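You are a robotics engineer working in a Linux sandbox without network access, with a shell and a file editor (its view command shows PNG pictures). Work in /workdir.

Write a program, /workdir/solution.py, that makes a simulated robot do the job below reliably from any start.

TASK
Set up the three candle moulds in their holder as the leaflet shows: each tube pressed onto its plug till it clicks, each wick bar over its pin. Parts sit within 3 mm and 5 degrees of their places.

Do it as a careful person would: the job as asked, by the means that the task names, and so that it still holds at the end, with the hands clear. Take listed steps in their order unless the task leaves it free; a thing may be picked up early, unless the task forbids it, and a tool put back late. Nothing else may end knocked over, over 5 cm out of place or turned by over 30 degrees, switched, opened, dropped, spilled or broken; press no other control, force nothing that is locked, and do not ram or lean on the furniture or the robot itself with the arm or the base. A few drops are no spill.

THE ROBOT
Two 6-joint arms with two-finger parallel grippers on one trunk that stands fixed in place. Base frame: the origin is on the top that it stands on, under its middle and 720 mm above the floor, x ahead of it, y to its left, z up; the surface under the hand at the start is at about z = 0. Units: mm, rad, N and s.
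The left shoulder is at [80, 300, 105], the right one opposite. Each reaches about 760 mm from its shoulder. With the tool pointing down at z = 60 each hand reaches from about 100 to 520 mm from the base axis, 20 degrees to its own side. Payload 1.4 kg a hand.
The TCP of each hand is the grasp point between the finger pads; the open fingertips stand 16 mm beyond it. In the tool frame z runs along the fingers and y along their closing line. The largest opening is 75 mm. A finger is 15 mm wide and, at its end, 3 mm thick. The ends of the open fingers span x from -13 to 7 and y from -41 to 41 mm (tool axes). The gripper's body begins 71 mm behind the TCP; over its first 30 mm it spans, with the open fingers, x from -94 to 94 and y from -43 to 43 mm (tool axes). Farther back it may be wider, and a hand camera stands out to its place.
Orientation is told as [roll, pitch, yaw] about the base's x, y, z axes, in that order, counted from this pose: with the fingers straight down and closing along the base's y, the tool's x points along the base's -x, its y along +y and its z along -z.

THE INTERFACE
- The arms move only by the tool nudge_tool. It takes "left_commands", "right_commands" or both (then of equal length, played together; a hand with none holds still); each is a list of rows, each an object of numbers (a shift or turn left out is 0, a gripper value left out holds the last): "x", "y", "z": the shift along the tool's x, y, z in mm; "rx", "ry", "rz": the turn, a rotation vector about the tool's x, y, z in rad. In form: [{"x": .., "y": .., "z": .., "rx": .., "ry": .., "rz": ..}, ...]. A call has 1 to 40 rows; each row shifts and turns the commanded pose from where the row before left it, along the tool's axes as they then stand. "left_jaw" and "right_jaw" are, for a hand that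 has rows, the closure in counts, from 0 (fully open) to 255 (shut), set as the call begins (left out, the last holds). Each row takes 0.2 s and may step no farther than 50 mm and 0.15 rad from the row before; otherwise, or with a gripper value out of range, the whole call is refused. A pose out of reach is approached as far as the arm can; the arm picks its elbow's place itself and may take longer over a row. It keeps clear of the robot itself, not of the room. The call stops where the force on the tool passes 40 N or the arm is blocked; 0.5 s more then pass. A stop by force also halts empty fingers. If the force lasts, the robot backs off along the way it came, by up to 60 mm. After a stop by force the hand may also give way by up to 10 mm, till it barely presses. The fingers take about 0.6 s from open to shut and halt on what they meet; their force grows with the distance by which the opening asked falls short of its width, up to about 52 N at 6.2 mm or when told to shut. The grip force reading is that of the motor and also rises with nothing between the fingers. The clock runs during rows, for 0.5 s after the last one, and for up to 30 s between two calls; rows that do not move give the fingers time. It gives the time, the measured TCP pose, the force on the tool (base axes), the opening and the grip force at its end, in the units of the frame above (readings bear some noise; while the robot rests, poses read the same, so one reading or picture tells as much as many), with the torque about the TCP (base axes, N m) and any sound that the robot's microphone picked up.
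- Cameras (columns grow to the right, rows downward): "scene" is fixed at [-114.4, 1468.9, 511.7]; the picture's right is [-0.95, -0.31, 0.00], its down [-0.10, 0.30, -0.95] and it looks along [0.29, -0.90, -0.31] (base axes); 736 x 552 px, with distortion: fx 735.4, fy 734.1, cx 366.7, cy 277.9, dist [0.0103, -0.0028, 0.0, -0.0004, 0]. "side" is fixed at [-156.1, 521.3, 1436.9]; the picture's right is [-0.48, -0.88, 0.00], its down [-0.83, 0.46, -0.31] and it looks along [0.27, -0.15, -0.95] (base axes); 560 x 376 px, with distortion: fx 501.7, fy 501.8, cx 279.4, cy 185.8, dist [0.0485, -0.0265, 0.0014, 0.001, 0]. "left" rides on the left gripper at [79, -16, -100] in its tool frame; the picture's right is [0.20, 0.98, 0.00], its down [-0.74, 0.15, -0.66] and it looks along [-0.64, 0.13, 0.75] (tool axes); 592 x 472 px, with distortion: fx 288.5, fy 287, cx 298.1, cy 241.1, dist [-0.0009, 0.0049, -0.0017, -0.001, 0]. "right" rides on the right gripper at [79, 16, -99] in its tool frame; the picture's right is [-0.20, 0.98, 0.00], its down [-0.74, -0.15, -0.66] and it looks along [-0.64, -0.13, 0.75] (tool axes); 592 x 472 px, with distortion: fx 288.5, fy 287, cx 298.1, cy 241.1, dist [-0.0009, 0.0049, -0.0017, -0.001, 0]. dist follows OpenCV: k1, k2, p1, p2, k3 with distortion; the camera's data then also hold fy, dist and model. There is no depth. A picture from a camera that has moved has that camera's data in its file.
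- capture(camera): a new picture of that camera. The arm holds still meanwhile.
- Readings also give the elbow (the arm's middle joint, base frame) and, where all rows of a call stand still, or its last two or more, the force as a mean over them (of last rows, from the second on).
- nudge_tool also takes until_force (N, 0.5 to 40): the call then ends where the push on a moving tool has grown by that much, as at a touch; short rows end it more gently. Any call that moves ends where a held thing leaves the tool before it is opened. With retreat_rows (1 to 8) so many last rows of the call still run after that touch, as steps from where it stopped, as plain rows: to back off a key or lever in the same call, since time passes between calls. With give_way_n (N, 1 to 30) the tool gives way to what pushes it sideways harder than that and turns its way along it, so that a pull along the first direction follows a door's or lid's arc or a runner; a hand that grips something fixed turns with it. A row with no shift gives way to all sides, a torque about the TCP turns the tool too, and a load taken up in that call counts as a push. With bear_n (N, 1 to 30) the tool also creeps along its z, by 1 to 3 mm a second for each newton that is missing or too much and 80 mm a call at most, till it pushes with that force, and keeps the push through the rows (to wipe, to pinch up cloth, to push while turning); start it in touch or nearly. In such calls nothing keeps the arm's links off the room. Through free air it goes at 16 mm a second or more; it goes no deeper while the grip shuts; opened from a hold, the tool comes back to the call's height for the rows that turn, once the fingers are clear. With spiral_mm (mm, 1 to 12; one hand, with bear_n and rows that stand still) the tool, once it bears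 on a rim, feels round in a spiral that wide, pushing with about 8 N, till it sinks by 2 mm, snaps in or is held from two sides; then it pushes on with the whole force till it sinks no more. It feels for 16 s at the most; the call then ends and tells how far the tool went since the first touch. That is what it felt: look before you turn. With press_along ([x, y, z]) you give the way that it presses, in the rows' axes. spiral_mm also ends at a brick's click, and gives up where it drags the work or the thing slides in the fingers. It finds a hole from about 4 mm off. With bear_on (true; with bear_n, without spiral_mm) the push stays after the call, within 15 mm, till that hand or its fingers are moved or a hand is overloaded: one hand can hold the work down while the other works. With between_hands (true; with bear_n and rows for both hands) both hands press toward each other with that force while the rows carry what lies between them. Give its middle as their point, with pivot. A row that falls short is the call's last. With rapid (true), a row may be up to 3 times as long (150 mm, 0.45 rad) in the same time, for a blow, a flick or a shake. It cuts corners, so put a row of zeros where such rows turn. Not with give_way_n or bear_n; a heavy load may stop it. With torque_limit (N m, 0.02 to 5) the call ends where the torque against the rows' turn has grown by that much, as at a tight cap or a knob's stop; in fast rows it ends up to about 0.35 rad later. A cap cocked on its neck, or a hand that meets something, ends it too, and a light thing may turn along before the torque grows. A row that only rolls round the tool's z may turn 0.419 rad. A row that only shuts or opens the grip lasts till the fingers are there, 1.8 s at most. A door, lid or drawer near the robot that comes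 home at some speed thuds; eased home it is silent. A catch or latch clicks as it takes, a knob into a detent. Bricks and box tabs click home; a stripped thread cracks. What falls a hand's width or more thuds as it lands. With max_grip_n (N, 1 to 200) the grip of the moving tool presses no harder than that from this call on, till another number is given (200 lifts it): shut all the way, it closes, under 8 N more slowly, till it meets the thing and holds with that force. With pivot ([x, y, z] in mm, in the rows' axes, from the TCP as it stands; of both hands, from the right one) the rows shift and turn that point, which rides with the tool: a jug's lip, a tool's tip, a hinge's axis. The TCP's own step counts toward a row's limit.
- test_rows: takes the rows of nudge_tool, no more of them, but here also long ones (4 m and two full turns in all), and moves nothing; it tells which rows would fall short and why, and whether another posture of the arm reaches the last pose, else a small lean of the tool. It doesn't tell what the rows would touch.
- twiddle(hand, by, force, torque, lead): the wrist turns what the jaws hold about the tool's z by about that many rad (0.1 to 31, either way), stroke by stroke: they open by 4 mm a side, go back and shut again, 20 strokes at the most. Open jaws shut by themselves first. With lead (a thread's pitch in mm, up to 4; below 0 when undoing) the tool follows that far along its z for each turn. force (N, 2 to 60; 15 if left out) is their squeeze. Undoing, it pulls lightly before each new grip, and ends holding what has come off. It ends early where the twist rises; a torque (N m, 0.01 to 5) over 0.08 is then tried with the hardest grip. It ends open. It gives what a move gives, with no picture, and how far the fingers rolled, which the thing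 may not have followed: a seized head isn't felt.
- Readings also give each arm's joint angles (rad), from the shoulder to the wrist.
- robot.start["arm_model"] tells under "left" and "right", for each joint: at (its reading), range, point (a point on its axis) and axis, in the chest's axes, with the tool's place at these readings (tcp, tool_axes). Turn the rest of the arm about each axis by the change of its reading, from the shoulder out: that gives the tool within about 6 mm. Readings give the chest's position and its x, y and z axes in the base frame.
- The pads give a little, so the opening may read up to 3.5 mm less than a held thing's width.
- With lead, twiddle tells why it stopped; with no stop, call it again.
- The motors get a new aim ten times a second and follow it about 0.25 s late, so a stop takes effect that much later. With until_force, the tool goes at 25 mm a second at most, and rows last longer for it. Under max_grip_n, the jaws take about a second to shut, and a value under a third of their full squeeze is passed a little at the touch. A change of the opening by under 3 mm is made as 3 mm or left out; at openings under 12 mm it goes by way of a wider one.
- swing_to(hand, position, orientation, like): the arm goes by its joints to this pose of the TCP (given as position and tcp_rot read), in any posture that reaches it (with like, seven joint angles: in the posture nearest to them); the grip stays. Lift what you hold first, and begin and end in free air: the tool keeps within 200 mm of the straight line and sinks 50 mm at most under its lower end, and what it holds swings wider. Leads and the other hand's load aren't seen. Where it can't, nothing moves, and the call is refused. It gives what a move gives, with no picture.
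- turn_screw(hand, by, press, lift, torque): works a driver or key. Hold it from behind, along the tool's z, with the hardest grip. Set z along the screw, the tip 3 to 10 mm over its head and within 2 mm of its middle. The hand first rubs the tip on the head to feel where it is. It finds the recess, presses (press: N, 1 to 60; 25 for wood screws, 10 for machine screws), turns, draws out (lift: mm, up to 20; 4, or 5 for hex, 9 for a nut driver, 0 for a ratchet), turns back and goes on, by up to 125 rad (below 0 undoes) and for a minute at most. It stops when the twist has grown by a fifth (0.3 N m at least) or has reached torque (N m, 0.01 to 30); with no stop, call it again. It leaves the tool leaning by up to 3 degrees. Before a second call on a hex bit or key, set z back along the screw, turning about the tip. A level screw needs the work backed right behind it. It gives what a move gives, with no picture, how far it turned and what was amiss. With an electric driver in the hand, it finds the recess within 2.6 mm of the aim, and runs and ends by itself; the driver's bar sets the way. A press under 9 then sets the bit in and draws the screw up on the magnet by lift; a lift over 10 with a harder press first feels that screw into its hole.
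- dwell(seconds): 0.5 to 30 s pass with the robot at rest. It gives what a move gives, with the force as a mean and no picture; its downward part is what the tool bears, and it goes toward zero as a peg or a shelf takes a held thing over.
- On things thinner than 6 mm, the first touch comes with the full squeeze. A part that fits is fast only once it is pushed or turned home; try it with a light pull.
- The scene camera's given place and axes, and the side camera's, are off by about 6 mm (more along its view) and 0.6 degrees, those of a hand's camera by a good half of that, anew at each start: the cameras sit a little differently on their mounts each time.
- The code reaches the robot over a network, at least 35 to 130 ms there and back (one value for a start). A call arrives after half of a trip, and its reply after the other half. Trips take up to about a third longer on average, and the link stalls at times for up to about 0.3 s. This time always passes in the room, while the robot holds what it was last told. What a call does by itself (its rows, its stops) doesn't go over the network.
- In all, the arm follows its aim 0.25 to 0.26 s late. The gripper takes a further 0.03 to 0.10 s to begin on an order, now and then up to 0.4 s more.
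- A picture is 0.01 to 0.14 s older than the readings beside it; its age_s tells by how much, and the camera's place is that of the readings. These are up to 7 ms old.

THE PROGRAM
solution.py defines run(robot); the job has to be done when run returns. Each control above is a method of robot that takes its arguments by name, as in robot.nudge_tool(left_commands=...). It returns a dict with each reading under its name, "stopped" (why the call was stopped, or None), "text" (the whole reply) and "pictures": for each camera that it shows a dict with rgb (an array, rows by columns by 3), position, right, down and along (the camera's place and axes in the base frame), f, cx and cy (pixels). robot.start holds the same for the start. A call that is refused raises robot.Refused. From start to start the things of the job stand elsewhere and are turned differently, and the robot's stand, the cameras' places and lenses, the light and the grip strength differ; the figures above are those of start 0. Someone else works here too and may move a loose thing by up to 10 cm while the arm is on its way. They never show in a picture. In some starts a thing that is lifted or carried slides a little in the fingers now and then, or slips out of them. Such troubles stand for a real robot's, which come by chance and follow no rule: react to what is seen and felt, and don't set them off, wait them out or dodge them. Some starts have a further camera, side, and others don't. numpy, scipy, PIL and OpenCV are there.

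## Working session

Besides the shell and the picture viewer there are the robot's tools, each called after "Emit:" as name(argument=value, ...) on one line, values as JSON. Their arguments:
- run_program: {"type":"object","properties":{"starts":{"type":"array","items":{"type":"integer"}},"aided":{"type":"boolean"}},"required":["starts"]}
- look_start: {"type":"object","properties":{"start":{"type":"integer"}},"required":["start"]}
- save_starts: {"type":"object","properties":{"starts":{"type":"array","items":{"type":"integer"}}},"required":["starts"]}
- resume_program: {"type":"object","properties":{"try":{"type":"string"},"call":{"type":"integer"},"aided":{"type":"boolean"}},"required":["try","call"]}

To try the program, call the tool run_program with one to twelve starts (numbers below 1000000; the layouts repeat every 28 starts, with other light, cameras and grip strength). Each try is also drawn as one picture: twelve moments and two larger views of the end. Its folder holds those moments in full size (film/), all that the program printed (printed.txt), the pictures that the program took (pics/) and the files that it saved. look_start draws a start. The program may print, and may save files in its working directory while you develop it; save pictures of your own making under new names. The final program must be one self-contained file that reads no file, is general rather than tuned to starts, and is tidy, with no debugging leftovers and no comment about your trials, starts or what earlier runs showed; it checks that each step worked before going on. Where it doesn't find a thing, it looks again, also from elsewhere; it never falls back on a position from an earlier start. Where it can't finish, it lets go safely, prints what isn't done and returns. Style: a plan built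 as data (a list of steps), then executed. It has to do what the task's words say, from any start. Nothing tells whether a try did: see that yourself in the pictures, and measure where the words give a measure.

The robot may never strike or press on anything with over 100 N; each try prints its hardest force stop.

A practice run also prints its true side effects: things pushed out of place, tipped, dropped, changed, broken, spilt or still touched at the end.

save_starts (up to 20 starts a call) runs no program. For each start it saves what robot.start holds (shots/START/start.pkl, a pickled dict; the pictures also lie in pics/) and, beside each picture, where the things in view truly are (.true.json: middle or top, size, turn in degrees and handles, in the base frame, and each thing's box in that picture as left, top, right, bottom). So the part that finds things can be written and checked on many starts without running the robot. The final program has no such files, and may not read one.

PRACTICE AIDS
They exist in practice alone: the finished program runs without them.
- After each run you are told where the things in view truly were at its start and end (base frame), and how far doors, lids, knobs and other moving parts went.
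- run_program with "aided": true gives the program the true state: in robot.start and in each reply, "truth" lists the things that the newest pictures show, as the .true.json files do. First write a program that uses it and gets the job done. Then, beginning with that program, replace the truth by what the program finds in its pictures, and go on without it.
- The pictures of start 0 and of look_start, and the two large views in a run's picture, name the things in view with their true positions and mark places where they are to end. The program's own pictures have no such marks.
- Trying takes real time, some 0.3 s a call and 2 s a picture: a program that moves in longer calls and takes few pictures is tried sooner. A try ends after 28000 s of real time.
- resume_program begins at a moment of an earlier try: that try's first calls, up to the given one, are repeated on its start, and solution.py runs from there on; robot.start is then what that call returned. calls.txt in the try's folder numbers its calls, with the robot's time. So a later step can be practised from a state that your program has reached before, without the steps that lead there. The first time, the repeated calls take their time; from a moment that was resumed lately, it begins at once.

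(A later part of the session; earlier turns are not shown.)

```bash
cd /workdir && cat src/e_*.py src/f_*.py
```

```text
# ---------------------------------------------------------------- moving an arm

LEVERS = np.array([450., 450., 400., 260., 220., 130.])  # about how far the hand moves for a radian of each joint
SAG = np.array([0, .06, .085, .3, .65, .35]) * DEG  # how far a joint bends for each N m
PLAY = np.array([.14, .1, .1, .2, .2, .25]) * DEG
PERCH = np.array([0, -24, 97, 81, 90, 0]) * DEG
MOUNT_SPREAD = np.r_[2.5, 2.5, 5.5, [.4 * DEG] * 3]
ERROR_SPREAD = np.r_[np.array([.6, .6, .7, 2.5, 2.5, 4]) * DEG, SAG / 3 + 1e-6, MOUNT_SPREAD, 1.5, 1.5, 1.5, .004, .006, 1e-6]
STANCE = np.array([0, 0, 1.5, 0, -.5 * DEG, 0])  # how the arms stand off their readings on average


class Arm:
    """An arm whose true joint angles and camera mount differ from the readings by errors that are calibrated.

    errors holds six joint offsets, six corrections of SAG, the camera's twist on its mount and the twist of the
    whole arm about the place of its TCP at the start, where the readings are nearly true.
    """

    def __init__(self, robot, name):
        self.robot, self.name, self.side = robot, name, SIDES[name]
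        self.lag = np.array([-FRICTION, FRICTION])
        self.held, self.held_width, self.heard = None, 0., ''
        self.note(robot.start)
        self.aim = self.first = self.read
        self.home_swing, self.is_home = self.read[0], True
        self.calibrate(np.zeros(len(ERROR_SPREAD)))

    def note(self, reply):
        pose = shift(*reply[f'{self.name}_position'])
        pose[:3, :3] = Rotation.from_euler('xyz', reply[f'{self.name}_tcp_rot']).as_matrix()
        self.read = joints_for(self.side, pose @ DOWN)
        self.opening = reply[f'{self.name}_opening']
        self.force = np.array(reply[f'{self.name}_ft_force'])

    def calibrate(self, errors):
        self.errors, self.mount = errors, camera_mount(self.side) @ twist(errors[12:18])
        read, true = links(self.side, np.array([self.first, self.true_joints(self.first)]))[5][:, :3, 3]
        self.base = shift(*read) @ twist(STANCE + errors[18:]) @ shift(*-true)

    def true_joints(self, read):
        return read + self.errors[:6] + (SAG + self.errors[6:12]) * weight_torques(self.side, read)

    def read_joints(self, true):
        read = true - self.errors[:6]
        for _ in range(2):
            read = read + true - self.true_joints(read)
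        return read

    def frames(self, joints):
        return [self.base @ frame for frame in links(self.side, joints)]

    def joints_for(self, tool):
        return joints_for(self.side, inverse(self.base) @ tool)

    def camera(self, read):
        return self.frames(self.true_joints(read))[5] @ self.mount

    @property
    def joints(self):
        return self.true_joints(self.read)

    def perch(self, swing):
        """A posture with the hand held high, close over the arm's foot."""
        return self.true_joints(PERCH + np.multiply.outer(swing, np.eye(6)[0]))

    @property
    def home(self):
        return self.perch(self.home_swing)

    @property
    def tool(self):
        return self.frames(self.joints)[5]

    @property
    def has_dropped(self):
        return self.held is not None and self.opening < self.held_width / 3

    def solids(self, joints):
        frames = self.frames(joints)
        return [solid.at(frames[link]) for link, solid in LINK_BOXES]

    def slack(self, joints):
        """How far postures stay from the joints' limits and from a stretched elbow; negative if out of reach."""
        read = joints - self.errors[:6]
        return np.nan_to_num(np.minimum(np.minimum(read - JOINT_LOW, JOINT_HIGH - read).min(-1),
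                                        (joints[..., 2] - .45) / 2), nan=-1)

    def give(self, joints, point):
        """By how much the aim has to lead these postures for each newton that the hand pushes down at a point."""
        return joint_torques(self.side, self.frames(joints), point, np.array([0, 0, -1.])) / STIFFNESS

    def steps(self, postures):
        """The shifts and turns, in the tool's axes, from each posture to the next."""
        poses = links(self.side, postures)[5]
        return untwist(inverse(poses[:-1]) @ poses[1:])

    def send(self, aims, **options):
        """Leads the motors' aim through these postures: one row for each, or more where that would be too long."""
        aims = np.vstack([self.aim, aims])
        counts = 1 + np.max(length(self.steps(aims).reshape(-1, 2, 3)) / (45, .135), 1).astype(int)
        aims = np.vstack([np.linspace(a, b, count + 1)[1:] for a, b, count in zip(aims, aims[1:], counts)])
        for first in range(0, len(aims), 40):
            batch = np.vstack([self.aim, aims[first:first + 40]])
            steps = self.steps(batch)
            rows = [dict(zip(('x', 'y', 'z', 'rx', 'ry', 'rz'), step)) for step in steps.tolist()]
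            reply = self.robot.nudge_tool(**{f'{self.name}_commands': rows}, **options)
            self.note(reply)
            self.heard += str(reply.get('heard', ''))
            self.aim = self.read if reply['stopped'] else batch[-1]
            fell_short = re.search(r'out of reach.*?row (\d+).*?short by ([\d.]+) mm', reply['text'])
            if fell_short and not reply['stopped']:
                row = int(fell_short[1])
                missing = min(1, float(fell_short[2]) / max(length(steps[row - 1, :3]), 1e-3))
                self.aim = batch[row] + missing * (batch[row - 1] - batch[row])
            if self.has_dropped:
                raise Trouble(f'the {self.held.name} has slipped out of the fingers')
            if reply['stopped'] or fell_short:
                raise Trouble(f'the {self.name} arm was stopped: {reply["stopped"] or "out of reach"}')

    def paced(self, postures, pace):
        """Spaces postures along a way: about pace mm a row, with an easy start and end."""
        sizes = length(self.steps(postures).reshape(-1, 2, 3))
        rows = np.r_[0, np.cumsum(np.max(sizes / (pace, min(.1, pace / 220)), 1))]
        gaps = np.ones(int(np.ceil(rows[-1] + 1.7)))
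        gaps[[0, -1]] = .3
        gaps[[1, -2]] *= .85
        marks = np.cumsum(gaps) / gaps.sum() * rows[-1]
        return np.transpose([np.interp(marks, rows, column) for column in postures.T])

    def follow(self, legs, pace=32., learn=True):
        """Goes along ways in joint space, aiming ahead by what friction makes each joint trail."""
        anchor, lead, heading, aims = self.read, self.aim - self.read, np.zeros(6, int), []
        for target in self.read_joints(np.vstack([self.paced(leg, pace) for leg in legs])):
            moving = np.abs(target - anchor) > .03 * DEG
            heading = np.where(moving, np.sign(target - anchor).astype(int), heading)
            lead = np.where(moving, self.lag[np.maximum(heading, 0), range(6)], lead)
            anchor = np.where(moving, target, anchor)
            aims.append(target + lead)
        self.send(np.array(aims + aims[-1:]))
        for joint in np.flatnonzero(heading * learn):
            trail, way = (self.aim - self.read)[joint], max(heading[joint], 0)
            if abs(trail - heading[joint] * FRICTION[joint]) < FRICTION[joint] + .5 * DEG:
                self.lag[way, joint] += .6 * (trail - self.lag[way, joint])

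    def go_through(self, poses, pace, learn):
        way = self.joints_for(poses)
        if np.isnan(way).any():
            raise NoWay(f'the {self.name} arm cannot reach there')
        self.follow([way], pace, learn)

    def go_straight(self, pose, pace=12., learn=True):
        self.go_through(between(self.tool, pose, np.linspace(0, 1, 13)), pace, learn)

    def settle(self, pose, tolerance, point=np.eye(4)):
        """Goes to a pose nearby until a point that rides with the tool is within the tolerance."""
        for _ in range(3):
            if apart(self.tool @ point, pose @ point) < tolerance:
                break
            self.go_straight(pose, 8.)

    def set_jaws(self, opening):
        counts = int(round(255 * (1 - np.clip(opening / WIDEST, 0, 1))))
        self.send(np.tile(self.aim, (5, 1)), **{f'{self.name}_jaw': counts})

    def release(self, opening):
        """Opens the jaws.  If the backs of the fingers meet something, they draw in again so as not to wedge."""
        self.held = None
        self.set_jaws(opening)
        if self.held_width + 7 < self.opening < opening - 1.2:
            self.set_jaws(self.opening - 4)


# ---------------------------------------------------------------- what is where, and the ways between

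class Scene:
    """The things as last seen.  Until all parts are found, the room that the tallest could fill is avoided."""

    def __init__(self, robot):
        self.robot, self.random = robot, np.random.default_rng(1)
        self.arms = [Arm(robot, name) for name in SIDES]
        self.holder, self.leaflet, self.table, self.walls = Holder(), Leaflet(), None, []
        self.lenses = {}
        self.plugs = [Plug(mould, self.holder) for mould in MOULDS]
        self.tubes = [Tube(plug) for plug in self.plugs]
        self.bars = [Bar(plug, tube) for plug, tube in zip(self.plugs, self.tubes)]
        self.parts = self.plugs + self.tubes + self.bars

    def things(self, skip=()):
        return [thing for thing in [self.holder, self.leaflet] + self.parts
                if thing.pose is not None and thing not in skip and all(thing is not arm.held for arm in self.arms)]

    def solids(self, skip=()):
        return [solid for thing in self.things(skip) for solid in thing.solids_at()]

    def missing(self):
        return [part for part in self.parts if part.pose is None]

    def seat(self, part):
        return self.holder.pose @ part.seat

    @contextlib.contextmanager
    def supposing(self, poses):
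        """For a while, these things have these poses."""
        actual = {thing: thing.pose for thing in poses}
        try:
            for thing in poses:
                thing.pose = poses[thing]
            yield
        finally:
            for thing in poses:
                thing.pose = actual[thing]

    def foreseeing(self, part):
        """For a while, the scene is as it will be when this part's turn comes."""
        return self.supposing({each: self.seat(each) for each in self.parts[:self.parts.index(part)]})

    def other(self, arm):
        return self.arms[self.arms[0] is arm]

    def clearance(self, arm, joints, opening, load=None, skip=(), robot_only=False):
        """For each posture, the room that the arm and its load (spheres in the tool's frame) have to spare.

        Things in skip do not count, and the other arm is taken to be at home.
        """
        frames, other = arm.frames(joints), self.other(arm)
        fixed = [(solid, 0) for solid in self.walls] + [(solid, 10) for solid in MAST + arm_foot(other.side)]
        fixed += [(solid, 40) for solid in other.solids(other.home)]
        foot, floor = [(solid, 8) for solid in arm_foot(arm.side)], box((-3e3, -3e3, -1e3), (3e3, 3e3, 0))
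        wide = [] if robot_only else [(solid, 6) for solid in self.solids(skip) + [floor]]
        close = [(solid, 0) for solid, _ in wide]
        groups = [(frames[1], LINK_SPHERES[1], wide[:-1]), (frames[2], LINK_SPHERES[2], wide + foot),
                  (frames[3], LINK_SPHERES[3], wide + foot), (frames[5], hand_spheres(arm.side), wide + foot),
                  (frames[5], finger_spheres(opening), close + foot)]
        if load is not None:
            groups.append((frames[5], load, close + foot))
        room = np.full(len(joints), 50.)
        for frame, spheres, solids in groups:
            narrow(room, frame, spheres, solids + fixed)
            if frame is frames[5]:
                narrow(room, inverse(frames[1]) @ frame, spheres, [(LINK_BOXES[0][1], 14)])
        return room

    def headroom(self, arm, joints):
        """For each posture, how far the arm stays above the height that missing parts may reach."""
        heights = [np.ptp(np.vstack([solid.corners() for solid in part.solids])[:, Z]) for part in self.missing()]
        if not heights:
            return np.full(len(joints), 1e3)
        frames = arm.frames(joints)
        groups = [(2, LINK_SPHERES[2]), (3, LINK_SPHERES[3]), (5, hand_spheres(arm.side)), (5, finger_spheres(WIDEST)[::3])]
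        return np.min([(apply(frames[link], spheres[:, :3])[..., Z] - spheres[:, 3]).min(1)
                       for link, spheres in groups], 0) - max(heights) - 8

    def postures(self, arm, count):
        """Random postures with the hand pointing downward or outward."""
        low, high = np.array([[-80, -45, 30, -10, 50, -112], [95, 55, 140, 70, 130, 112]]) * DEG
        joints = self.random.uniform(low, high, (count, 6))
        joints[:, 3] = np.pi - joints[:, 1] - joints[:, 2] - joints[:, 3]
        return joints[arm.slack(joints) > 3 * DEG]

    def waypoints(self, arm, ends, count):
        """Postures for a road map: above the ends, near them, between them and anywhere."""
        noise = self.random.normal(size=(count, 6)) * self.random.uniform(20, 170, (count, 1)) / LEVERS
        along = np.clip(self.random.uniform(-.4, 1.4, (count, 1)), 0, 1)
        lifted = arm.joints_for((shift(z=[[30], [60], [100], [150]]) @ arm.frames(ends)[5]).reshape(-1, 4, 4))
        nodes = np.vstack([along * ends[0] + (1 - along) * ends[1] + noise, self.postures(arm, count // 4)])
        nodes = np.vstack([lifted, self.random.permutation(nodes)])
        return nodes[arm.slack(nodes) > 2 * DEG]

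    def route(self, arm, goal, load):
        """Legs in joint space from the arm's posture to the goal, on a lazily checked road map."""
        ends = np.array([arm.joints, goal])

        def rooms(joints):
            return np.array([self.clearance(arm, joints, arm.opening, load), self.headroom(arm, joints)])

        def is_free(joints):
            """Where an end has little room, the way has to gain room as it leaves that end."""
            gain = np.multiply.outer([margin / 150, margin / 45], length((joints[:, None] - ends) * LEVERS))
            return np.all(rooms(joints) > np.minimum((at_ends[:, None] + gain).min(2), margin), 0)

        def leg(a, b):
            return np.linspace(a, b, int(length((b - a) * LEVERS) / 12) + 3)

        def shortened(stops):
            last = next(k for k in range(len(stops) - 1, 0, -1) if k == 1 or is_free(leg(stops[0], stops[k])).all())
            return [leg(stops[0], stops[last])] + (shortened(stops[last:]) if last < len(stops) - 1 else [])

        at_ends = rooms(ends) - 1.5
        for count, margin in ((150, 18), (500, 12), (900, 7)):
            if is_free(leg(*ends)).all():
                return [leg(*ends)]
            nodes = self.waypoints(arm, ends, 3 * count)
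            nodes = np.vstack([ends, nodes[is_free(nodes)][:count]])
            cost, checked = length((nodes[:, None] - nodes) * LEVERS) ** 2 + 1e4, set()
            for _ in range(count // 2):
                previous = dijkstra(cost, indices=1, return_predecessors=True)[1]
                stops = [0]
                while stops[-1] > 1 or len(stops) == 1:
                    stops.append(previous[stops[-1]])
                if stops[-1] < 0:
                    break
                for a, b in zip(stops, stops[1:]):
                    if (a, b) not in checked and not is_free(leg(nodes[a], nodes[b])).all():
                        cost[a, b] = cost[b, a] = 0
                    checked.add((a, b))
                if cost[stops[:-1], stops[1:]].all():
                    return shortened(nodes[stops])
        raise NoWay(f'there is no free way for the {arm.name} arm')

    def travel(self, arm, goal):
        """Only one arm is away from home at a time."""
        self.send_home(self.other(arm))
        legs = self.route(arm, goal, None if arm.held is None else arm.held.spheres(arm.held.grip))
        arm.is_home = False
        arm.follow(legs)

    def send_home(self, arm):
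        if not arm.is_home:
            self.travel(arm, arm.home)
            arm.is_home = True

    def shoot(self, camera):
        """Takes a picture with a fixed camera, or with an arm's."""
        arm = camera if isinstance(camera, Arm) else None
        name = arm.name if arm else camera
        picture = self.robot.capture(camera=name)['pictures'][name]
        shot = Shot(picture, arm.camera(arm.read) if arm else camera_pose(picture))
        solids = MAST + [solid for each in self.arms
                         for solid in arm_foot(each.side) + each.solids(each.joints)[:2 if each is arm else None]]
        shot.unobstructed = shot.without([solid.corners() for solid in solids], 5)
        shot.free = shot.unobstructed
        if arm:
            shot.arm, shot.read, shot.opening = arm, arm.read, arm.opening
            shot.place()
            self.lenses[arm] = shot
        return shot

    def unhidden(self, shot, skip=()):
        """The pixels of a shot that show neither the robot nor a known thing."""
        return shot.without([apply(thing.pose, thing.hull()) for thing in self.things(skip)], 2)

    def view(self, arm, joints, points, near=420.):
        """For each posture, how well the hand's camera would see each of these points (0 to 1)."""
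        lens = copy.copy(self.lenses[arm])
        lens.unobstructed, lens.opening = np.pad(np.ones(np.subtract(lens.free.shape, 24), np.uint8), 12), WIDEST
        lens.place()
        cameras = arm.frames(joints)[5] @ arm.mount
        offsets = points - cameras[:, None, :3, 3]
        seen = sample(lens.free, lens.project(apply(lens.pose @ inverse(cameras), points)))
        return seen * ramp(length(offsets), near + 340, near) * ramp(-unit(offsets)[..., Z], .35, .65)

    def in_sight(self, arm, joints, point, skip):
        """For each posture, whether nothing stands between the hand's camera and the point."""
        eyes = (arm.frames(joints)[5] @ arm.mount)[:, None, :3, 3]
        lines = point + np.linspace(.1, 1, 16)[:, None] * (eyes - point)
        return np.min([solid.distance(lines) for solid in self.solids(skip) + MAST + arm_foot(1) + arm_foot(-1)], (0, 2)) > 6
```

```bash
cd /workdir && cat src/g_*.py src/h_*.py
```

```text
# ---------------------------------------------------------------- calibrating the arms

Sighting = namedtuple('Sighting', 'in_camera whitening')
LOOSE = np.array([25, 25, 20, .08, .08, .08])


class Calibration:
    """The fingers show how each hand's camera is mounted, and the holder shows how each arm is bent."""

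    def __init__(self, scene):
        self.scene, self.mounts, self.sightings = scene, {}, {}

    def count(self, arm):
        return sum(shot.arm is arm for shot in self.sightings)

    def fit_mount(self, arm, shots):
        """Fits the outline of the fingers to the arm's pictures."""
        tools = [shot.tool for shot in shots]
        outlines = [apply(tool, finger_outline(shot.opening)) for shot, tool in zip(shots, tools)]
        brightness = [np.log(cv2.GaussianBlur(shot.rgb, (0, 0), 1).mean(2, dtype=np.float32) + 12) for shot in shots]

        def mount(motion):
            for shot, tool in zip(shots, tools):
                shot.pose = tool @ camera_mount(arm.side) @ twist(motion)

        def contrast(offset):
            mount(np.r_[offset, 0, 0, 0])
            total = 0
            for shot, outline, image in zip(shots, outlines, brightness):
                pixels = shot.project(outline)
                across = 2 * unit(pixels[:, 1] - pixels[:, 0]) @ [[0, 1], [-1, 0]]
                total += np.minimum(np.abs(np.diff(sample(image, pixels[:, 0] + [across, -across]), axis=0)), .5).sum()
            return total

        def residual(motion):
            mount(motion)
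            return np.concatenate([np.sum((shot.project(outline[found, 0]) - pixels) * normal, 1)
                                   for shot, outline, (found, pixels, normal) in zip(shots, outlines, edges)]) / .6

        sideways = np.arange(-9, 9.1, 1.5)
        motion = np.r_[max(itertools.product(sideways, sideways, range(-18, 19, 4)), key=contrast), 0, 0, 0]
        for reach in (5, 3, 2):
            mount(motion)
            edges = [shot.find_edges(outline, reach) for shot, outline in zip(shots, outlines)]
            motion, information = least_squares(residual, motion, MOUNT_SPREAD, reach / 2.5)
        self.mounts[arm] = motion, np.linalg.cholesky(information / len(shots) + 1e-6 * np.eye(6)).T
        arm.calibrate(np.r_[arm.errors[:12], motion, arm.errors[18:]])
        for shot in shots:
            shot.place()

    def sight_holder(self, shot):
        """Fits the holder in a hand's picture and, if it fits well, calibrates anew."""
        scene, holder = self.scene, self.scene.holder
        shot.place()
        if shot.shows(apply(holder.pose, holder.edges(None)[:, 0])).mean() < .5:
            return
        pose, starts = holder.pose, [holder.pose]
        for spread in (1, .4, .2) if self.count(shot.arm) < 4 else (.3,):
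            wobble = scene.random.normal(size=(30, 6)) * [0, 0, 14, .05, .05, .05] * spread
            overlap, pose = shot.overlap(holder, np.r_[[pose], pose @ twist(wobble)], shot.free, 90 * spread)
            starts.append(pose)
        flips = [np.eye(4)] + ([] if self.sightings else [shift(-10) @ turn(Z, np.pi)])
        fit, flip = max(((shot.fit(holder, start @ flip, LOOSE, scene.solids([holder]), reaches=(8, 5, 3, 2, 2)), flip)
                         for start in starts for flip in flips), key=lambda each: each[0].count)
        if overlap < .6 or fit.support < .65 or fit.count < 110:
            return
        holder.pose = holder.pose @ flip
        origins, axes = joint_axes(shot.arm.side, shot.arm.frames(shot.read))
        play = np.c_[np.cross(axes, fit.pose[:3, 3] - origins), axes].T * PLAY
        covariance = inverse(fit.information + np.diag(LOOSE ** -2.)) + play @ play.T + np.diag([.04] * 3 + [1e-7] * 3)
        self.sightings[shot] = Sighting(inverse(shot.pose) @ fit.pose, inverse(np.linalg.cholesky(covariance)))
        self.solve()

    def misses(self, arm):
        """For each of an arm's sightings, how far it is from the holder's pose, in standard deviations."""
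        shots = [shot for shot in self.sightings if shot.arm is arm]
        if not shots:
            return {}
        pose = self.scene.holder.pose
        seen = arm.camera(np.array([shot.read for shot in shots])) @ [self.sightings[shot].in_camera for shot in shots]
        offsets = np.c_[seen[:, :3, 3] - pose[:3, 3], untwist(seen @ inverse(pose))[:, 3:]]
        return {shot: self.sightings[shot].whitening @ offset for shot, offset in zip(shots, offsets)}

    def solve(self):
        """Solves for both arms' errors and the holder's place, so that all sightings agree."""
        arms, holder = self.scene.arms, self.scene.holder
        before = holder.pose

        def residual(x):
            holder.pose, rows = shift(x[0], x[1]) @ before @ turn(Z, x[2]), []
            for arm, errors in zip(arms, x[3:].reshape(2, -1)):
                arm.calibrate(errors)
                motion, whitening = self.mounts[arm]
                rows += [whitening @ (errors[12:18] - motion), *self.misses(arm).values()]
            return np.concatenate(rows)

        x = np.r_[0, 0, 0, arms[0].errors, arms[1].errors]
        for softness in (30, 2.5):
            x = least_squares(residual, x, np.r_[60, 60, .2, ERROR_SPREAD, ERROR_SPREAD], softness, 2)[0]
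        residual(x)

    def review(self, arm):
        """Fits anew the sightings that disagree with the rest, and drops those that still do."""
        for again in (True, False):
            for shot, miss in self.misses(arm).items():
                if length(miss) > 7:
                    del self.sightings[shot]
                    self.solve()
                    if again:
                        self.sight_holder(shot)


# ---------------------------------------------------------------- finding things

Find = namedtuple('Find', 'score part pose')
ON_TABLE = np.array([7, 7, 1.5, .008, .008, .1])
ON_BASE = np.array([6, 6, 3, .06, .06, .35])


class Survey:
    """Takes pictures from wherever they are needed, and finds the things in them."""

    def __init__(self, scene):
        self.scene, self.calibration, self.shots, self.clue = scene, Calibration(scene), [], None

    def shots_of(self, *arms):
        return [shot for shot in self.shots if shot.arm in arms]

    def look_from(self, arm, joints):
        self.scene.travel(arm, joints)
        if arm.opening < WIDEST - 3:
            arm.set_jaws(WIDEST)
        self.shots.append(self.scene.shoot(arm))
        return self.shots[-1]

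    def look_from_best(self, arm, joints, worth):
        """Looks from the worthiest of these postures that the arm can get to."""
        for index in np.argsort(-worth)[:6]:
            with contextlib.suppress(NoWay):
                return self.look_from(arm, joints[index])
        raise NoWay(f'the {arm.name} hand finds no place to look from')

    def rise(self, arm):
        """Straight up, clear of any pin between the fingers, and then back over the arm's own foot."""
        start, heading = arm.tool, turn(Z, -arm.side * arm.read[0])
        high = shift(z=225 - start[Z, 3]) @ start
        high[:3, :3] = (heading @ turn(Y, -22 * DEG) @ inverse(heading) @ start)[:3, :3]
        arm.go_straight(high, 25.)
        arm.go_straight(arm.frames(arm.home)[5], 30.)

    def choose_home(self, arm):
        """A perch that is swung as far outward as the room allows."""
        swings = np.arange(-60, 31, 10) * DEG
        arm.home_swing, arm.is_home = swings[np.argmax(self.scene.clearance(arm, arm.perch(swings), arm.opening) > 30)], False

    def find_furniture(self):
        """Places the holder, the leaflet, the table and, beyond its long edges, walls to keep away from."""
        scene = self.scene
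        for shot in self.shots_of(*scene.arms):
            shot.place()
        if not self.calibration.sightings:
            score, pose = best_place(self.shots, HOLDER_PROBES, np.arange(0, 180, 5) * DEG)
            scene.holder.pose = pose if score > 1 else None
        score, pose = best_place(self.shots, LEAFLET_PROBES, np.arange(0, 360, 5) * DEG)
        scene.leaflet.pose = pose if score > .6 else None
        if scene.holder.pose is not None:
            table = (colour_map(self.shots, TABLE, 0.)[0] > .6).astype(np.uint8)
            patches = cv2.connectedComponents(cv2.morphologyEx(table, cv2.MORPH_OPEN, np.ones((9, 9))))[1]
            cells = MAP[patches == 1 + np.argmax(np.bincount(patches.ravel())[1:])]
            low, high = np.percentile((cells - scene.holder.pose[:2, 3]) @ scene.holder.pose[:2, :2], [.3, 99.7], axis=0)
            scene.table = box((*low, -50), (*high, 0)).at(scene.holder.pose)
            scene.walls = [box((-2e3, y, -1e3), (2e3, y + 500, 2e3)).at(scene.holder.pose) for y in (low[Y] - 530, high[Y] + 30)]

    def study_holder(self, arm):
        """Calibrates an arm on the holder, seen from postures that differ as much as they can."""
        scene, calibration = self.scene, self.calibration
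        for shot in self.shots_of(arm):
            calibration.sight_holder(shot)
        for _ in range(14):
            if calibration.count(arm) >= 6:
                calibration.review(arm)
            if calibration.count(arm) >= 6:
                return
            joints = self.lookouts(arm)
            seen = scene.view(arm, joints, apply(scene.holder.pose, scene.holder.edges(None)[::8, 0])).mean(1)
            used = np.array([shot.read for shot in self.shots_of(arm)])
            novelty = length((joints[:, None] - used) * [1, 1, 1, 1, 1.2, .5]).min(1)
            calibration.sight_holder(self.look_from_best(arm, joints, seen ** 4 * novelty))
        raise Trouble(f'the {arm.name} hand does not see the holder well enough')

    def lookouts(self, arm):
        scene = self.scene
        joints = scene.postures(arm, 2500)
        joints = joints[(joints[:, 1] < 30 * DEG) & (arm.frames(joints)[5][:, Z, 3] > 190)]
        return joints[np.minimum(scene.clearance(arm, joints, WIDEST), scene.headroom(arm, joints)) > 25]

    def look_further(self):
        """Looks at those parts of the table within reach that the shots show least, above all near the clue."""
        scene, shots = self.scene, self.shots_of(*self.scene.arms)
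        cells = np.dstack([MAP, 0 * MAP[..., 0]])[::8, ::8].reshape(-1, 3)
        reach = np.min([length(cells - ARM_BASE * (1, side, 0)) for side in SIDES.values()], 0)
        gaps = np.min([solid.distance(cells) for solid in scene.solids() + MAST + arm_foot(1) + arm_foot(-1)], 0)
        wanted = (scene.table.distance(cells) < 1) & (reach < 780) & (cells[:, X] > -200) & (gaps > 15)
        seen = colour_map(shots, TABLE, 0., [scene.unhidden(shot) for shot in shots])[1][::8, ::8].ravel()
        interest = 1 if self.clue is None else .05 + np.exp(-(length((cells - self.clue)[:, :2]) / 160) ** 2)
        need = (np.exp(-seen / .2) * interest)[wanted]
        offers = []
        for arm in scene.arms:
            joints = self.lookouts(arm)
            offers.append((arm, joints, scene.view(arm, joints, cells[wanted]) @ need * (.7 if arm.is_home else 1)))
        return self.look_from_best(*max(offers, key=lambda offer: offer[2].max()))

    def peaks(self, share):
        """Places on the table where a map is highest."""
        peaks = (share > .3) & (share == cv2.dilate(share, np.ones((9, 9))))
        places = MAP[peaks][np.argsort(-share[peaks])]
        return places[self.scene.table.distance(np.c_[places, 0 * places[:, 0]]) < 1][:14]

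    def seeds(self, shots, frees):
        """Places where the shots agree on what may be a missing part, each with the parts that it could be."""
        scene = self.scene
        for parts, height, blur in ((scene.plugs, 12, 1.2), (scene.tubes, 28, 2.5), (scene.bars, 13, 1.2)):
            if any(part.pose is None for part in parts):
                share = cv2.GaussianBlur(colour_map(shots, parts[0].colour, height, frees)[0], (0, 0), blur)
                yield from ((place, parts) for place in self.peaks(share))
        for tube in scene.tubes:
            if tube.pose is None:
                pattern = np.subtract(*rim_pattern(tube, MAP_STEP))
                share = cv2.filter2D(colour_map(shots, GLINT, 2 * tube.half, frees)[0], -1, 1.5 * pattern)
                yield from ((place, scene.tubes) for place in self.peaks(share)[:3])

    def identify(self, part, place, shots, frees, skip=()):
        """The best pose of a part near a place, for each of the ways in which it may rest."""
        point, others = np.r_[place, 15], self.scene.solids([part, *skip])
        around = point + np.r_[[(0, 0, 0)], ring(25, 0, 8)[:, 0]]
        worth = np.array([sample(free, shot.project(around)[None]).mean() ** 2 * np.sqrt(max(unit(shot.pose[:3, 3] - point)[Z], 0))
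                          / max(shot.pixel_size(point), .9) for shot, free in zip(shots, frees)])
        best = [k for k in np.argsort(-worth)[:3] if worth[k] > .15 * worth.max()]
        for rest in part.rests:
            for first in best[:2]:
                overlap, pose = shots[first].locate(part, shift(*place) @ rest, frees[first])
                if overlap > .33:
                    fit = shots[first].best_fit(part, pose, ON_TABLE, others)
                    pose = part.rested(fit.pose)
                    overlaps = [shots[k].overlap(part, [pose], frees[k], 7)[0] for k in best]
                    yield Find((np.average(overlaps, weights=worth[best]) + fit.support) / 2, part, pose)
                    if fit.support > .75 or overlap > .7:
                        break

    def find_parts(self, shots):
        """Gives each missing part the pose that suits it best, as long as no better claim lies there."""
        scene = self.scene
        frees = [scene.unhidden(shot) for shot in shots]
        finds = [find for place, parts in self.seeds(shots, frees) for part in parts if not part.is_seated
                 for find in self.identify(part, place, shots, frees) if part.pose is None or not part.shows_rim_only(find.pose)]
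        self.finds = finds  #DBG
        claimed = []
        for score, part, pose in sorted(finds, key=lambda find: -find.score):
            if score > .6 and not any(part.colour == other.part.colour and apart(pose, other.pose) < 35 for other in claimed):
                claimed.append(Find(score, part, pose))
                if part.pose is None:
                    part.pose = pose

    def find_on_base(self, part, shot):
        """A part that was lost near its seat may have come down in it, or askew on its base."""
        seat = self.scene.seat(part)
        if self.clue is not None and length(self.clue[:2] - seat[:2, 3]) < 80 and all(thing.is_seated for thing in part.base.things):
            fit = shot.best_fit(part, seat, ON_BASE, self.scene.solids())
            print('    on base', part.name, round(fit.support, 2), round(fit.merit, 1), mm_deg(inverse(seat) @ fit.pose))  #DBG
            if fit.support > .68 and fit.merit > 5:
                part.pose = fit.pose

    def lose(self, part, clue, *shots):
        """A part is gone, perhaps to near this point.  Only these shots and later ones can tell where it is."""
        part.pose, part.is_seated, self.clue, self.shots = None, False, clue, list(shots)

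    def search(self):
        """Finds the missing parts in the hands' shots, and takes more shots until it has them all."""
        scene = self.scene
        for _ in range(14):
            shots = self.shots_of(*scene.arms)
            for part in scene.missing() if shots else ():
                self.find_on_base(part, shots[-1])
            if scene.missing() and shots:
                self.find_parts(shots)
            if not scene.missing():
                return
            print('   missing', [part.name for part in scene.missing()])  #DBG
            self.look_further()
        self.shots = []
        raise Trouble(f'not found: {", ".join(part.name for part in scene.missing())}')

    def look_at(self, part, arm, joints):
        """Looks at a part from a posture close to this one, other than the one that the arm is in."""
        scene = self.scene
        noise = scene.random.normal(size=(1500, 6)) * scene.random.uniform(10, 110, (1500, 1)) / LEVERS
        noise = noise[(arm.slack(joints + noise) > 4 * DEG) & (arm.frames(joints + noise)[5][:, Z, 3] > 110)]
        noise = noise[scene.clearance(arm, joints + noise, WIDEST) > 22]
        joints, points = joints + noise, apply(part.pose, part.hull())
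        if not len(joints):
            joints, noise = self.lookouts(arm), np.zeros(6)
        worth = scene.view(arm, joints, points[::3], 220.).mean(1) ** 3 * scene.in_sight(arm, joints, points.mean(0), [part])
        worth *= 2 + scene.view(arm, joints, points.mean(0) + ring(90, 0, 12)[:, 0]).mean(1) - length(noise * LEVERS) / 400
        return self.look_from_best(arm, joints, worth * ramp(length((joints - arm.joints) * LEVERS), 0, 80))

    def inspect(self, part, arm, joints):
        """Makes sure of a part on the table.  If it is gone, or is not what it seemed, it is sought."""
        scene, last = self.scene, part.pose
        shot = self.look_at(part, arm, joints)
        kin = [other for other in scene.parts if other.colour == part.colour and not other.is_seated]
        finds = [find for other in kin for find in self.identify(other, last[:2, 3], [shot], [scene.unhidden(shot, [part])], [part])
                 if other is part or not other.shows_rim_only(find.pose)]
        best = max(finds, key=lambda find: find.score, default=Find(0, part, last))
        print('    inspect', part.name, [(f.part.name, round(float(f.score), 2)) for f in finds], best.pose[:2, 3] - last[:2, 3])  #DBG
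        self.lose(part, (best.part.pose if best.score > .62 else last)[:3, 3], shot)
        if best.score > .62:
            best.part.pose = best.pose
        self.search()

    def raise_hands(self):
        scene = self.scene
        for arm in scene.arms:
            self.shots.append(scene.shoot(arm))
            self.rise(arm)
        self.shots += [scene.shoot(name) for name in scene.robot.start['pictures'] if name not in SIDES]

    def look_round(self):
        """Looks about from over the arms' feet, where nothing can stand, until the furniture is found."""
        scene = self.scene
        for swings, wrist in (((70, 35, 0), 0), ((52, 18), -20), ((80, 45, 10), 15)):
            for arm in scene.arms:
                for swing in swings:
                    self.look_from(arm, arm.perch(swing * DEG) + wrist * DEG * np.eye(6)[3])
                scene.send_home(arm)
                self.calibration.fit_mount(arm, self.shots_of(arm))
            self.find_furniture()
            if scene.holder.pose is not None and scene.leaflet.pose is not None:
                break
        if scene.holder.pose is None:
            raise Trouble('the holder is not found')
        for arm in scene.arms:
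            self.choose_home(arm)
            scene.send_home(arm)

    def survey_table(self):
        self.find_furniture()
        for _ in range(4):
            self.look_further()
        self.find_furniture()
        self.search()
```

```bash
cd /workdir && cat src/i_*.py
```

```text
# ---------------------------------------------------------------- choosing how to take a part, and where to put it

Stop = namedtuple('Stop', 'pose lift is_seat')  # a place for a part, and how far it comes down onto it
Stance = namedtuple('Stance', 'pose askew opening')  # the part's pose, turned to suit a hold, and how the jaws meet it
Move = namedtuple('Move', 'arm hold width source target stop')
LIFT = 35.


def cheapest(offers, excuse):
    offers = [offer for offer in offers if offer[0] < np.inf]
    if not offers:
        raise NoWay(excuse)
    return min(offers, key=lambda offer: offer[0])[1]


class Planner:
    """Finds a hold that suits both ends of a move.  Where there is none, the part is put down on the way."""

    def __init__(self, scene):
        self.scene = scene

    def seat(self, part):
        return Stop(shift(z=part.release) @ self.scene.seat(part), part.lift - part.release, True)

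    def is_near_seat(self, part, pose):
        return length((pose - self.scene.seat(part))[:2, 3]) < 35

    def source(self, part):
        """Where a part is, and how far it has to be lifted to come free."""
        above_seat = (part.pose - self.scene.seat(part))[Z, 3]
        return Stop(part.pose, max(part.lift - above_seat, 15) if self.is_near_seat(part, part.pose) else LIFT, False)

    def strain(self, arm, joints, point, force):
        """The cost of pushing down from these postures: the aim has to stay near, in reach and clear of the robot."""
        aims = joints + force * arm.give(joints, point)
        is_hampered = (arm.slack(aims) < 0) | (self.scene.clearance(arm, aims, WIDEST, robot_only=True) < -6)
        return 12 * is_hampered + np.maximum(0, apart(*arm.frames(np.array([joints, aims]))[5]) - 85) / 8

    def stances(self, arm, part, holds, stop, askew=Part.askew, daring=0.):
        """For each hold, the cost of having the part at this stop in it, and the best stance."""
        choices = [(stop.pose @ symmetry, error, cost) for symmetry in part.turns for error, cost in askew]
        poses, errors, extra = map(np.array, zip(*choices))
        tools = (poses @ errors)[:, None] @ holds.poses
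        costs = extra[:, None] + (holds.seat_costs if stop.is_seat else 0) + 6 * np.abs(tools[..., Z, Y])
        costs = only((tools[..., Z, Z] < 0) & (np.abs(tools[..., Z, Y]) < .72), costs)
        costs[extra > 0] += only(holds.widths < 20, 0)
        chosen = np.isfinite(costs)
        tools, widths = tools[chosen], np.broadcast_to(holds.widths, costs.shape)[chosen]
        widths = widths + np.broadcast_to(12 * (extra[:, None] > 0), costs.shape)[chosen]
        ways = arm.joints_for(np.stack([tools, tools @ shift(z=-part.back_off), shift(z=stop.lift / 2) @ tools, shift(z=stop.lift) @ tools]))
        slack = arm.slack(ways).min(0) / DEG + daring / 2
        cost = only(slack > 3, np.maximum(0, 14 - slack) / 3)
        left, openings, penalty = np.isfinite(cost), np.zeros(len(cost)), np.full(len(cost), np.inf)
        if stop.is_seat and part.push and left.any():
            cost[left] += self.strain(arm, ways[0, left], stop.pose[:3, 3], part.push)
        for width, gap in itertools.product(set(widths), (24, 12, 6)):
            opening = min(width + gap, part.widest_in_seat(width) if self.is_near_seat(part, stop.pose) else WIDEST)
            tried = left & (widths == width) & (opening > width + 4)
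            if tried.any():
                room = self.scene.clearance(arm, ways[:, tried].reshape(-1, 6), opening, skip=[part]).reshape(4, -1).min(0)
                offer = np.full(len(cost), np.inf)
                offer[tried] = only(room + daring > 1, 24 / (np.clip(room, 0, 20) + 1) + 24 / (opening - width) - 4 * np.minimum(room, 0))
                openings, penalty = np.where(offer < penalty, opening, openings), np.minimum(offer, penalty)
                left[tried] = room < 6
        costs[chosen] += cost + penalty
        jaws = np.zeros(costs.shape)
        jaws[chosen] = openings
        best = costs.argmin(0), np.arange(len(holds.poses))
        return costs[best], [Stance(poses[k], errors[k], opening) for k, opening in zip(best[0], jaws[best])]

    def effort(self, part, stop=None):
        """The cost of the best hold on a part at a stop, or where it is."""
        stop = stop or self.source(part)
        return min((self.stances(arm, part, part.holds, stop)[0] + part.holds.costs).min() for arm in self.scene.arms)

    def spots(self, part, count=7):
        """Free places on the table in easy reach, well apart from each other."""
        scene = self.scene
        cells = np.dstack([MAP, 0 * MAP[..., 0]])[::5, ::5].reshape(-1, 3)
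        cells = cells[(scene.table.distance(cells) < 1) & (cells[:, X] > 60)]
        solids = scene.solids([part]) + MAST + arm_foot(1) + arm_foot(-1)
        gaps = np.min([solid.distance(cells + (0, 0, z)) for solid in solids for z in (10, 100)], 0)
        gaps = np.minimum(gaps, np.min([wall.distance(cells) for wall in scene.walls], 0) - 70)
        reach = np.array([length(cells[:, :2] - ARM_BASE[:2] * (1, side)) for side in SIDES.values()])
        worth = np.minimum(gaps, 130) - .35 * np.abs(reach - 360).min(0) - .1 * np.abs(reach - 360).max(0)
        worth, spots = np.where(gaps > 40 + np.ptp(part.hull(), axis=0).max() / 2, worth, -np.inf), []
        while len(spots) < count and worth.max() > -np.inf:
            spots.append(cells[np.argmax(worth)])
            worth[length(cells - spots[-1]) < 90] = -np.inf
        return spots

    def table_stops(self, part, rests):
        """For each of these ways of resting, stops on the table."""
        spots = self.spots(part)
        return [[Stop(shift(*spot) @ turn(Z, heading * DEG) @ rest, LIFT, False) for spot in spots
                 for heading in range(0, 180, 30 if part.shows_heading(rest) else 180)] for rest in rests]

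    def next_move(self, part, goals):
        """The first move on the cheapest way that takes a part to one of these stops."""
        arms, holds, stops, best = self.scene.arms, part.holds, [self.source(part)], None
        for askew, daring in ((Part.askew, 0), (part.askew, 0), (part.askew, 4)):
            tables = [[self.stances(arm, part, holds, stops[0], askew, daring) for arm in arms]]
            easiest = min(cost.min() for cost, _ in tables[0])
            if easiest < 12 + 15 * (len(askew) > 1):
                break
        for stage, enough in zip([goals] + self.table_stops(part, part.rests), itertools.chain([22], itertools.repeat(50))):
            stops += stage
            tables += [[self.stances(arm, part, holds, stop) for arm in arms] for stop in stage]
            costs = np.array([[cost for cost, _ in table] for table in tables])
            moves = costs[:, None] + costs + holds.costs + 6
            least = moves.min((2, 3))
            total, previous, _ = dijkstra(np.where(np.isfinite(least), least, 0), indices=range(1, len(goals) + 1),
                                          return_predecessors=True, min_only=True)
            if total[0] < np.inf:
                to = previous[0]
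                k, hold = np.unravel_index(np.argmin(moves[0, to]), costs.shape[1:])
                best = Move(arms[k], holds.poses[hold], holds.widths[hold], tables[0][k][1][hold], tables[to][k][1][hold], stops[to])
                self.debug = round(total[0]), round(moves[0, to].min())  #DBG
            if total[0] < easiest + enough or easiest == np.inf:
                break
        if best is None:
            raise NoWay(f'there is no way to take the {part.name} to its place')
        return best

    def move_to_press(self, tube):
        """A move that leaves a tube on its plug, in a hold that is as nearly from above as can be."""
        holds, stop, offers = tube.holds, Stop(tube.pose, 0., True), []
        for arm in self.scene.arms:
            costs, stances = self.stances(arm, tube, holds, stop, daring=2)
            offers += [(cost, Move(arm, hold, width, stance, stance, stop)) for cost, hold, width, stance
                       in zip(costs + holds.costs + 2 * holds.seat_costs, holds.poses, holds.widths, stances)]
        return cheapest(offers, f'the {tube.name} cannot be gripped on its plug')

    def open_stops(self, part):
        """Stops on the table from which a part will be easy to take when its turn comes."""
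        stops = self.table_stops(part, part.rests)[0]
        with self.scene.foreseeing(part):
            return [stop for stop in stops if self.effort(part, stop) < 7]

    def move_as_held(self, arm, stops):
        """The cheapest move that takes the held part, just as it sits in the fingers, to one of these stops."""
        part = arm.held
        holds = Holds(inverse(part.grip)[None], np.array([arm.held_width]), 0, 0)
        offers = []
        for stop in stops:
            (cost,), (stance,) = self.stances(arm, part, holds, stop, daring=4)
            change = length((arm.joints_for(shift(z=stop.lift) @ stance.pose @ holds.poses[0]) - arm.joints) * LEVERS)
            offers.append((cost + change / 100, Move(arm, holds.poses[0], arm.held_width, None, stance, stop)))
        return cheapest(offers, f'the {part.name} cannot be put down as it is held')
```

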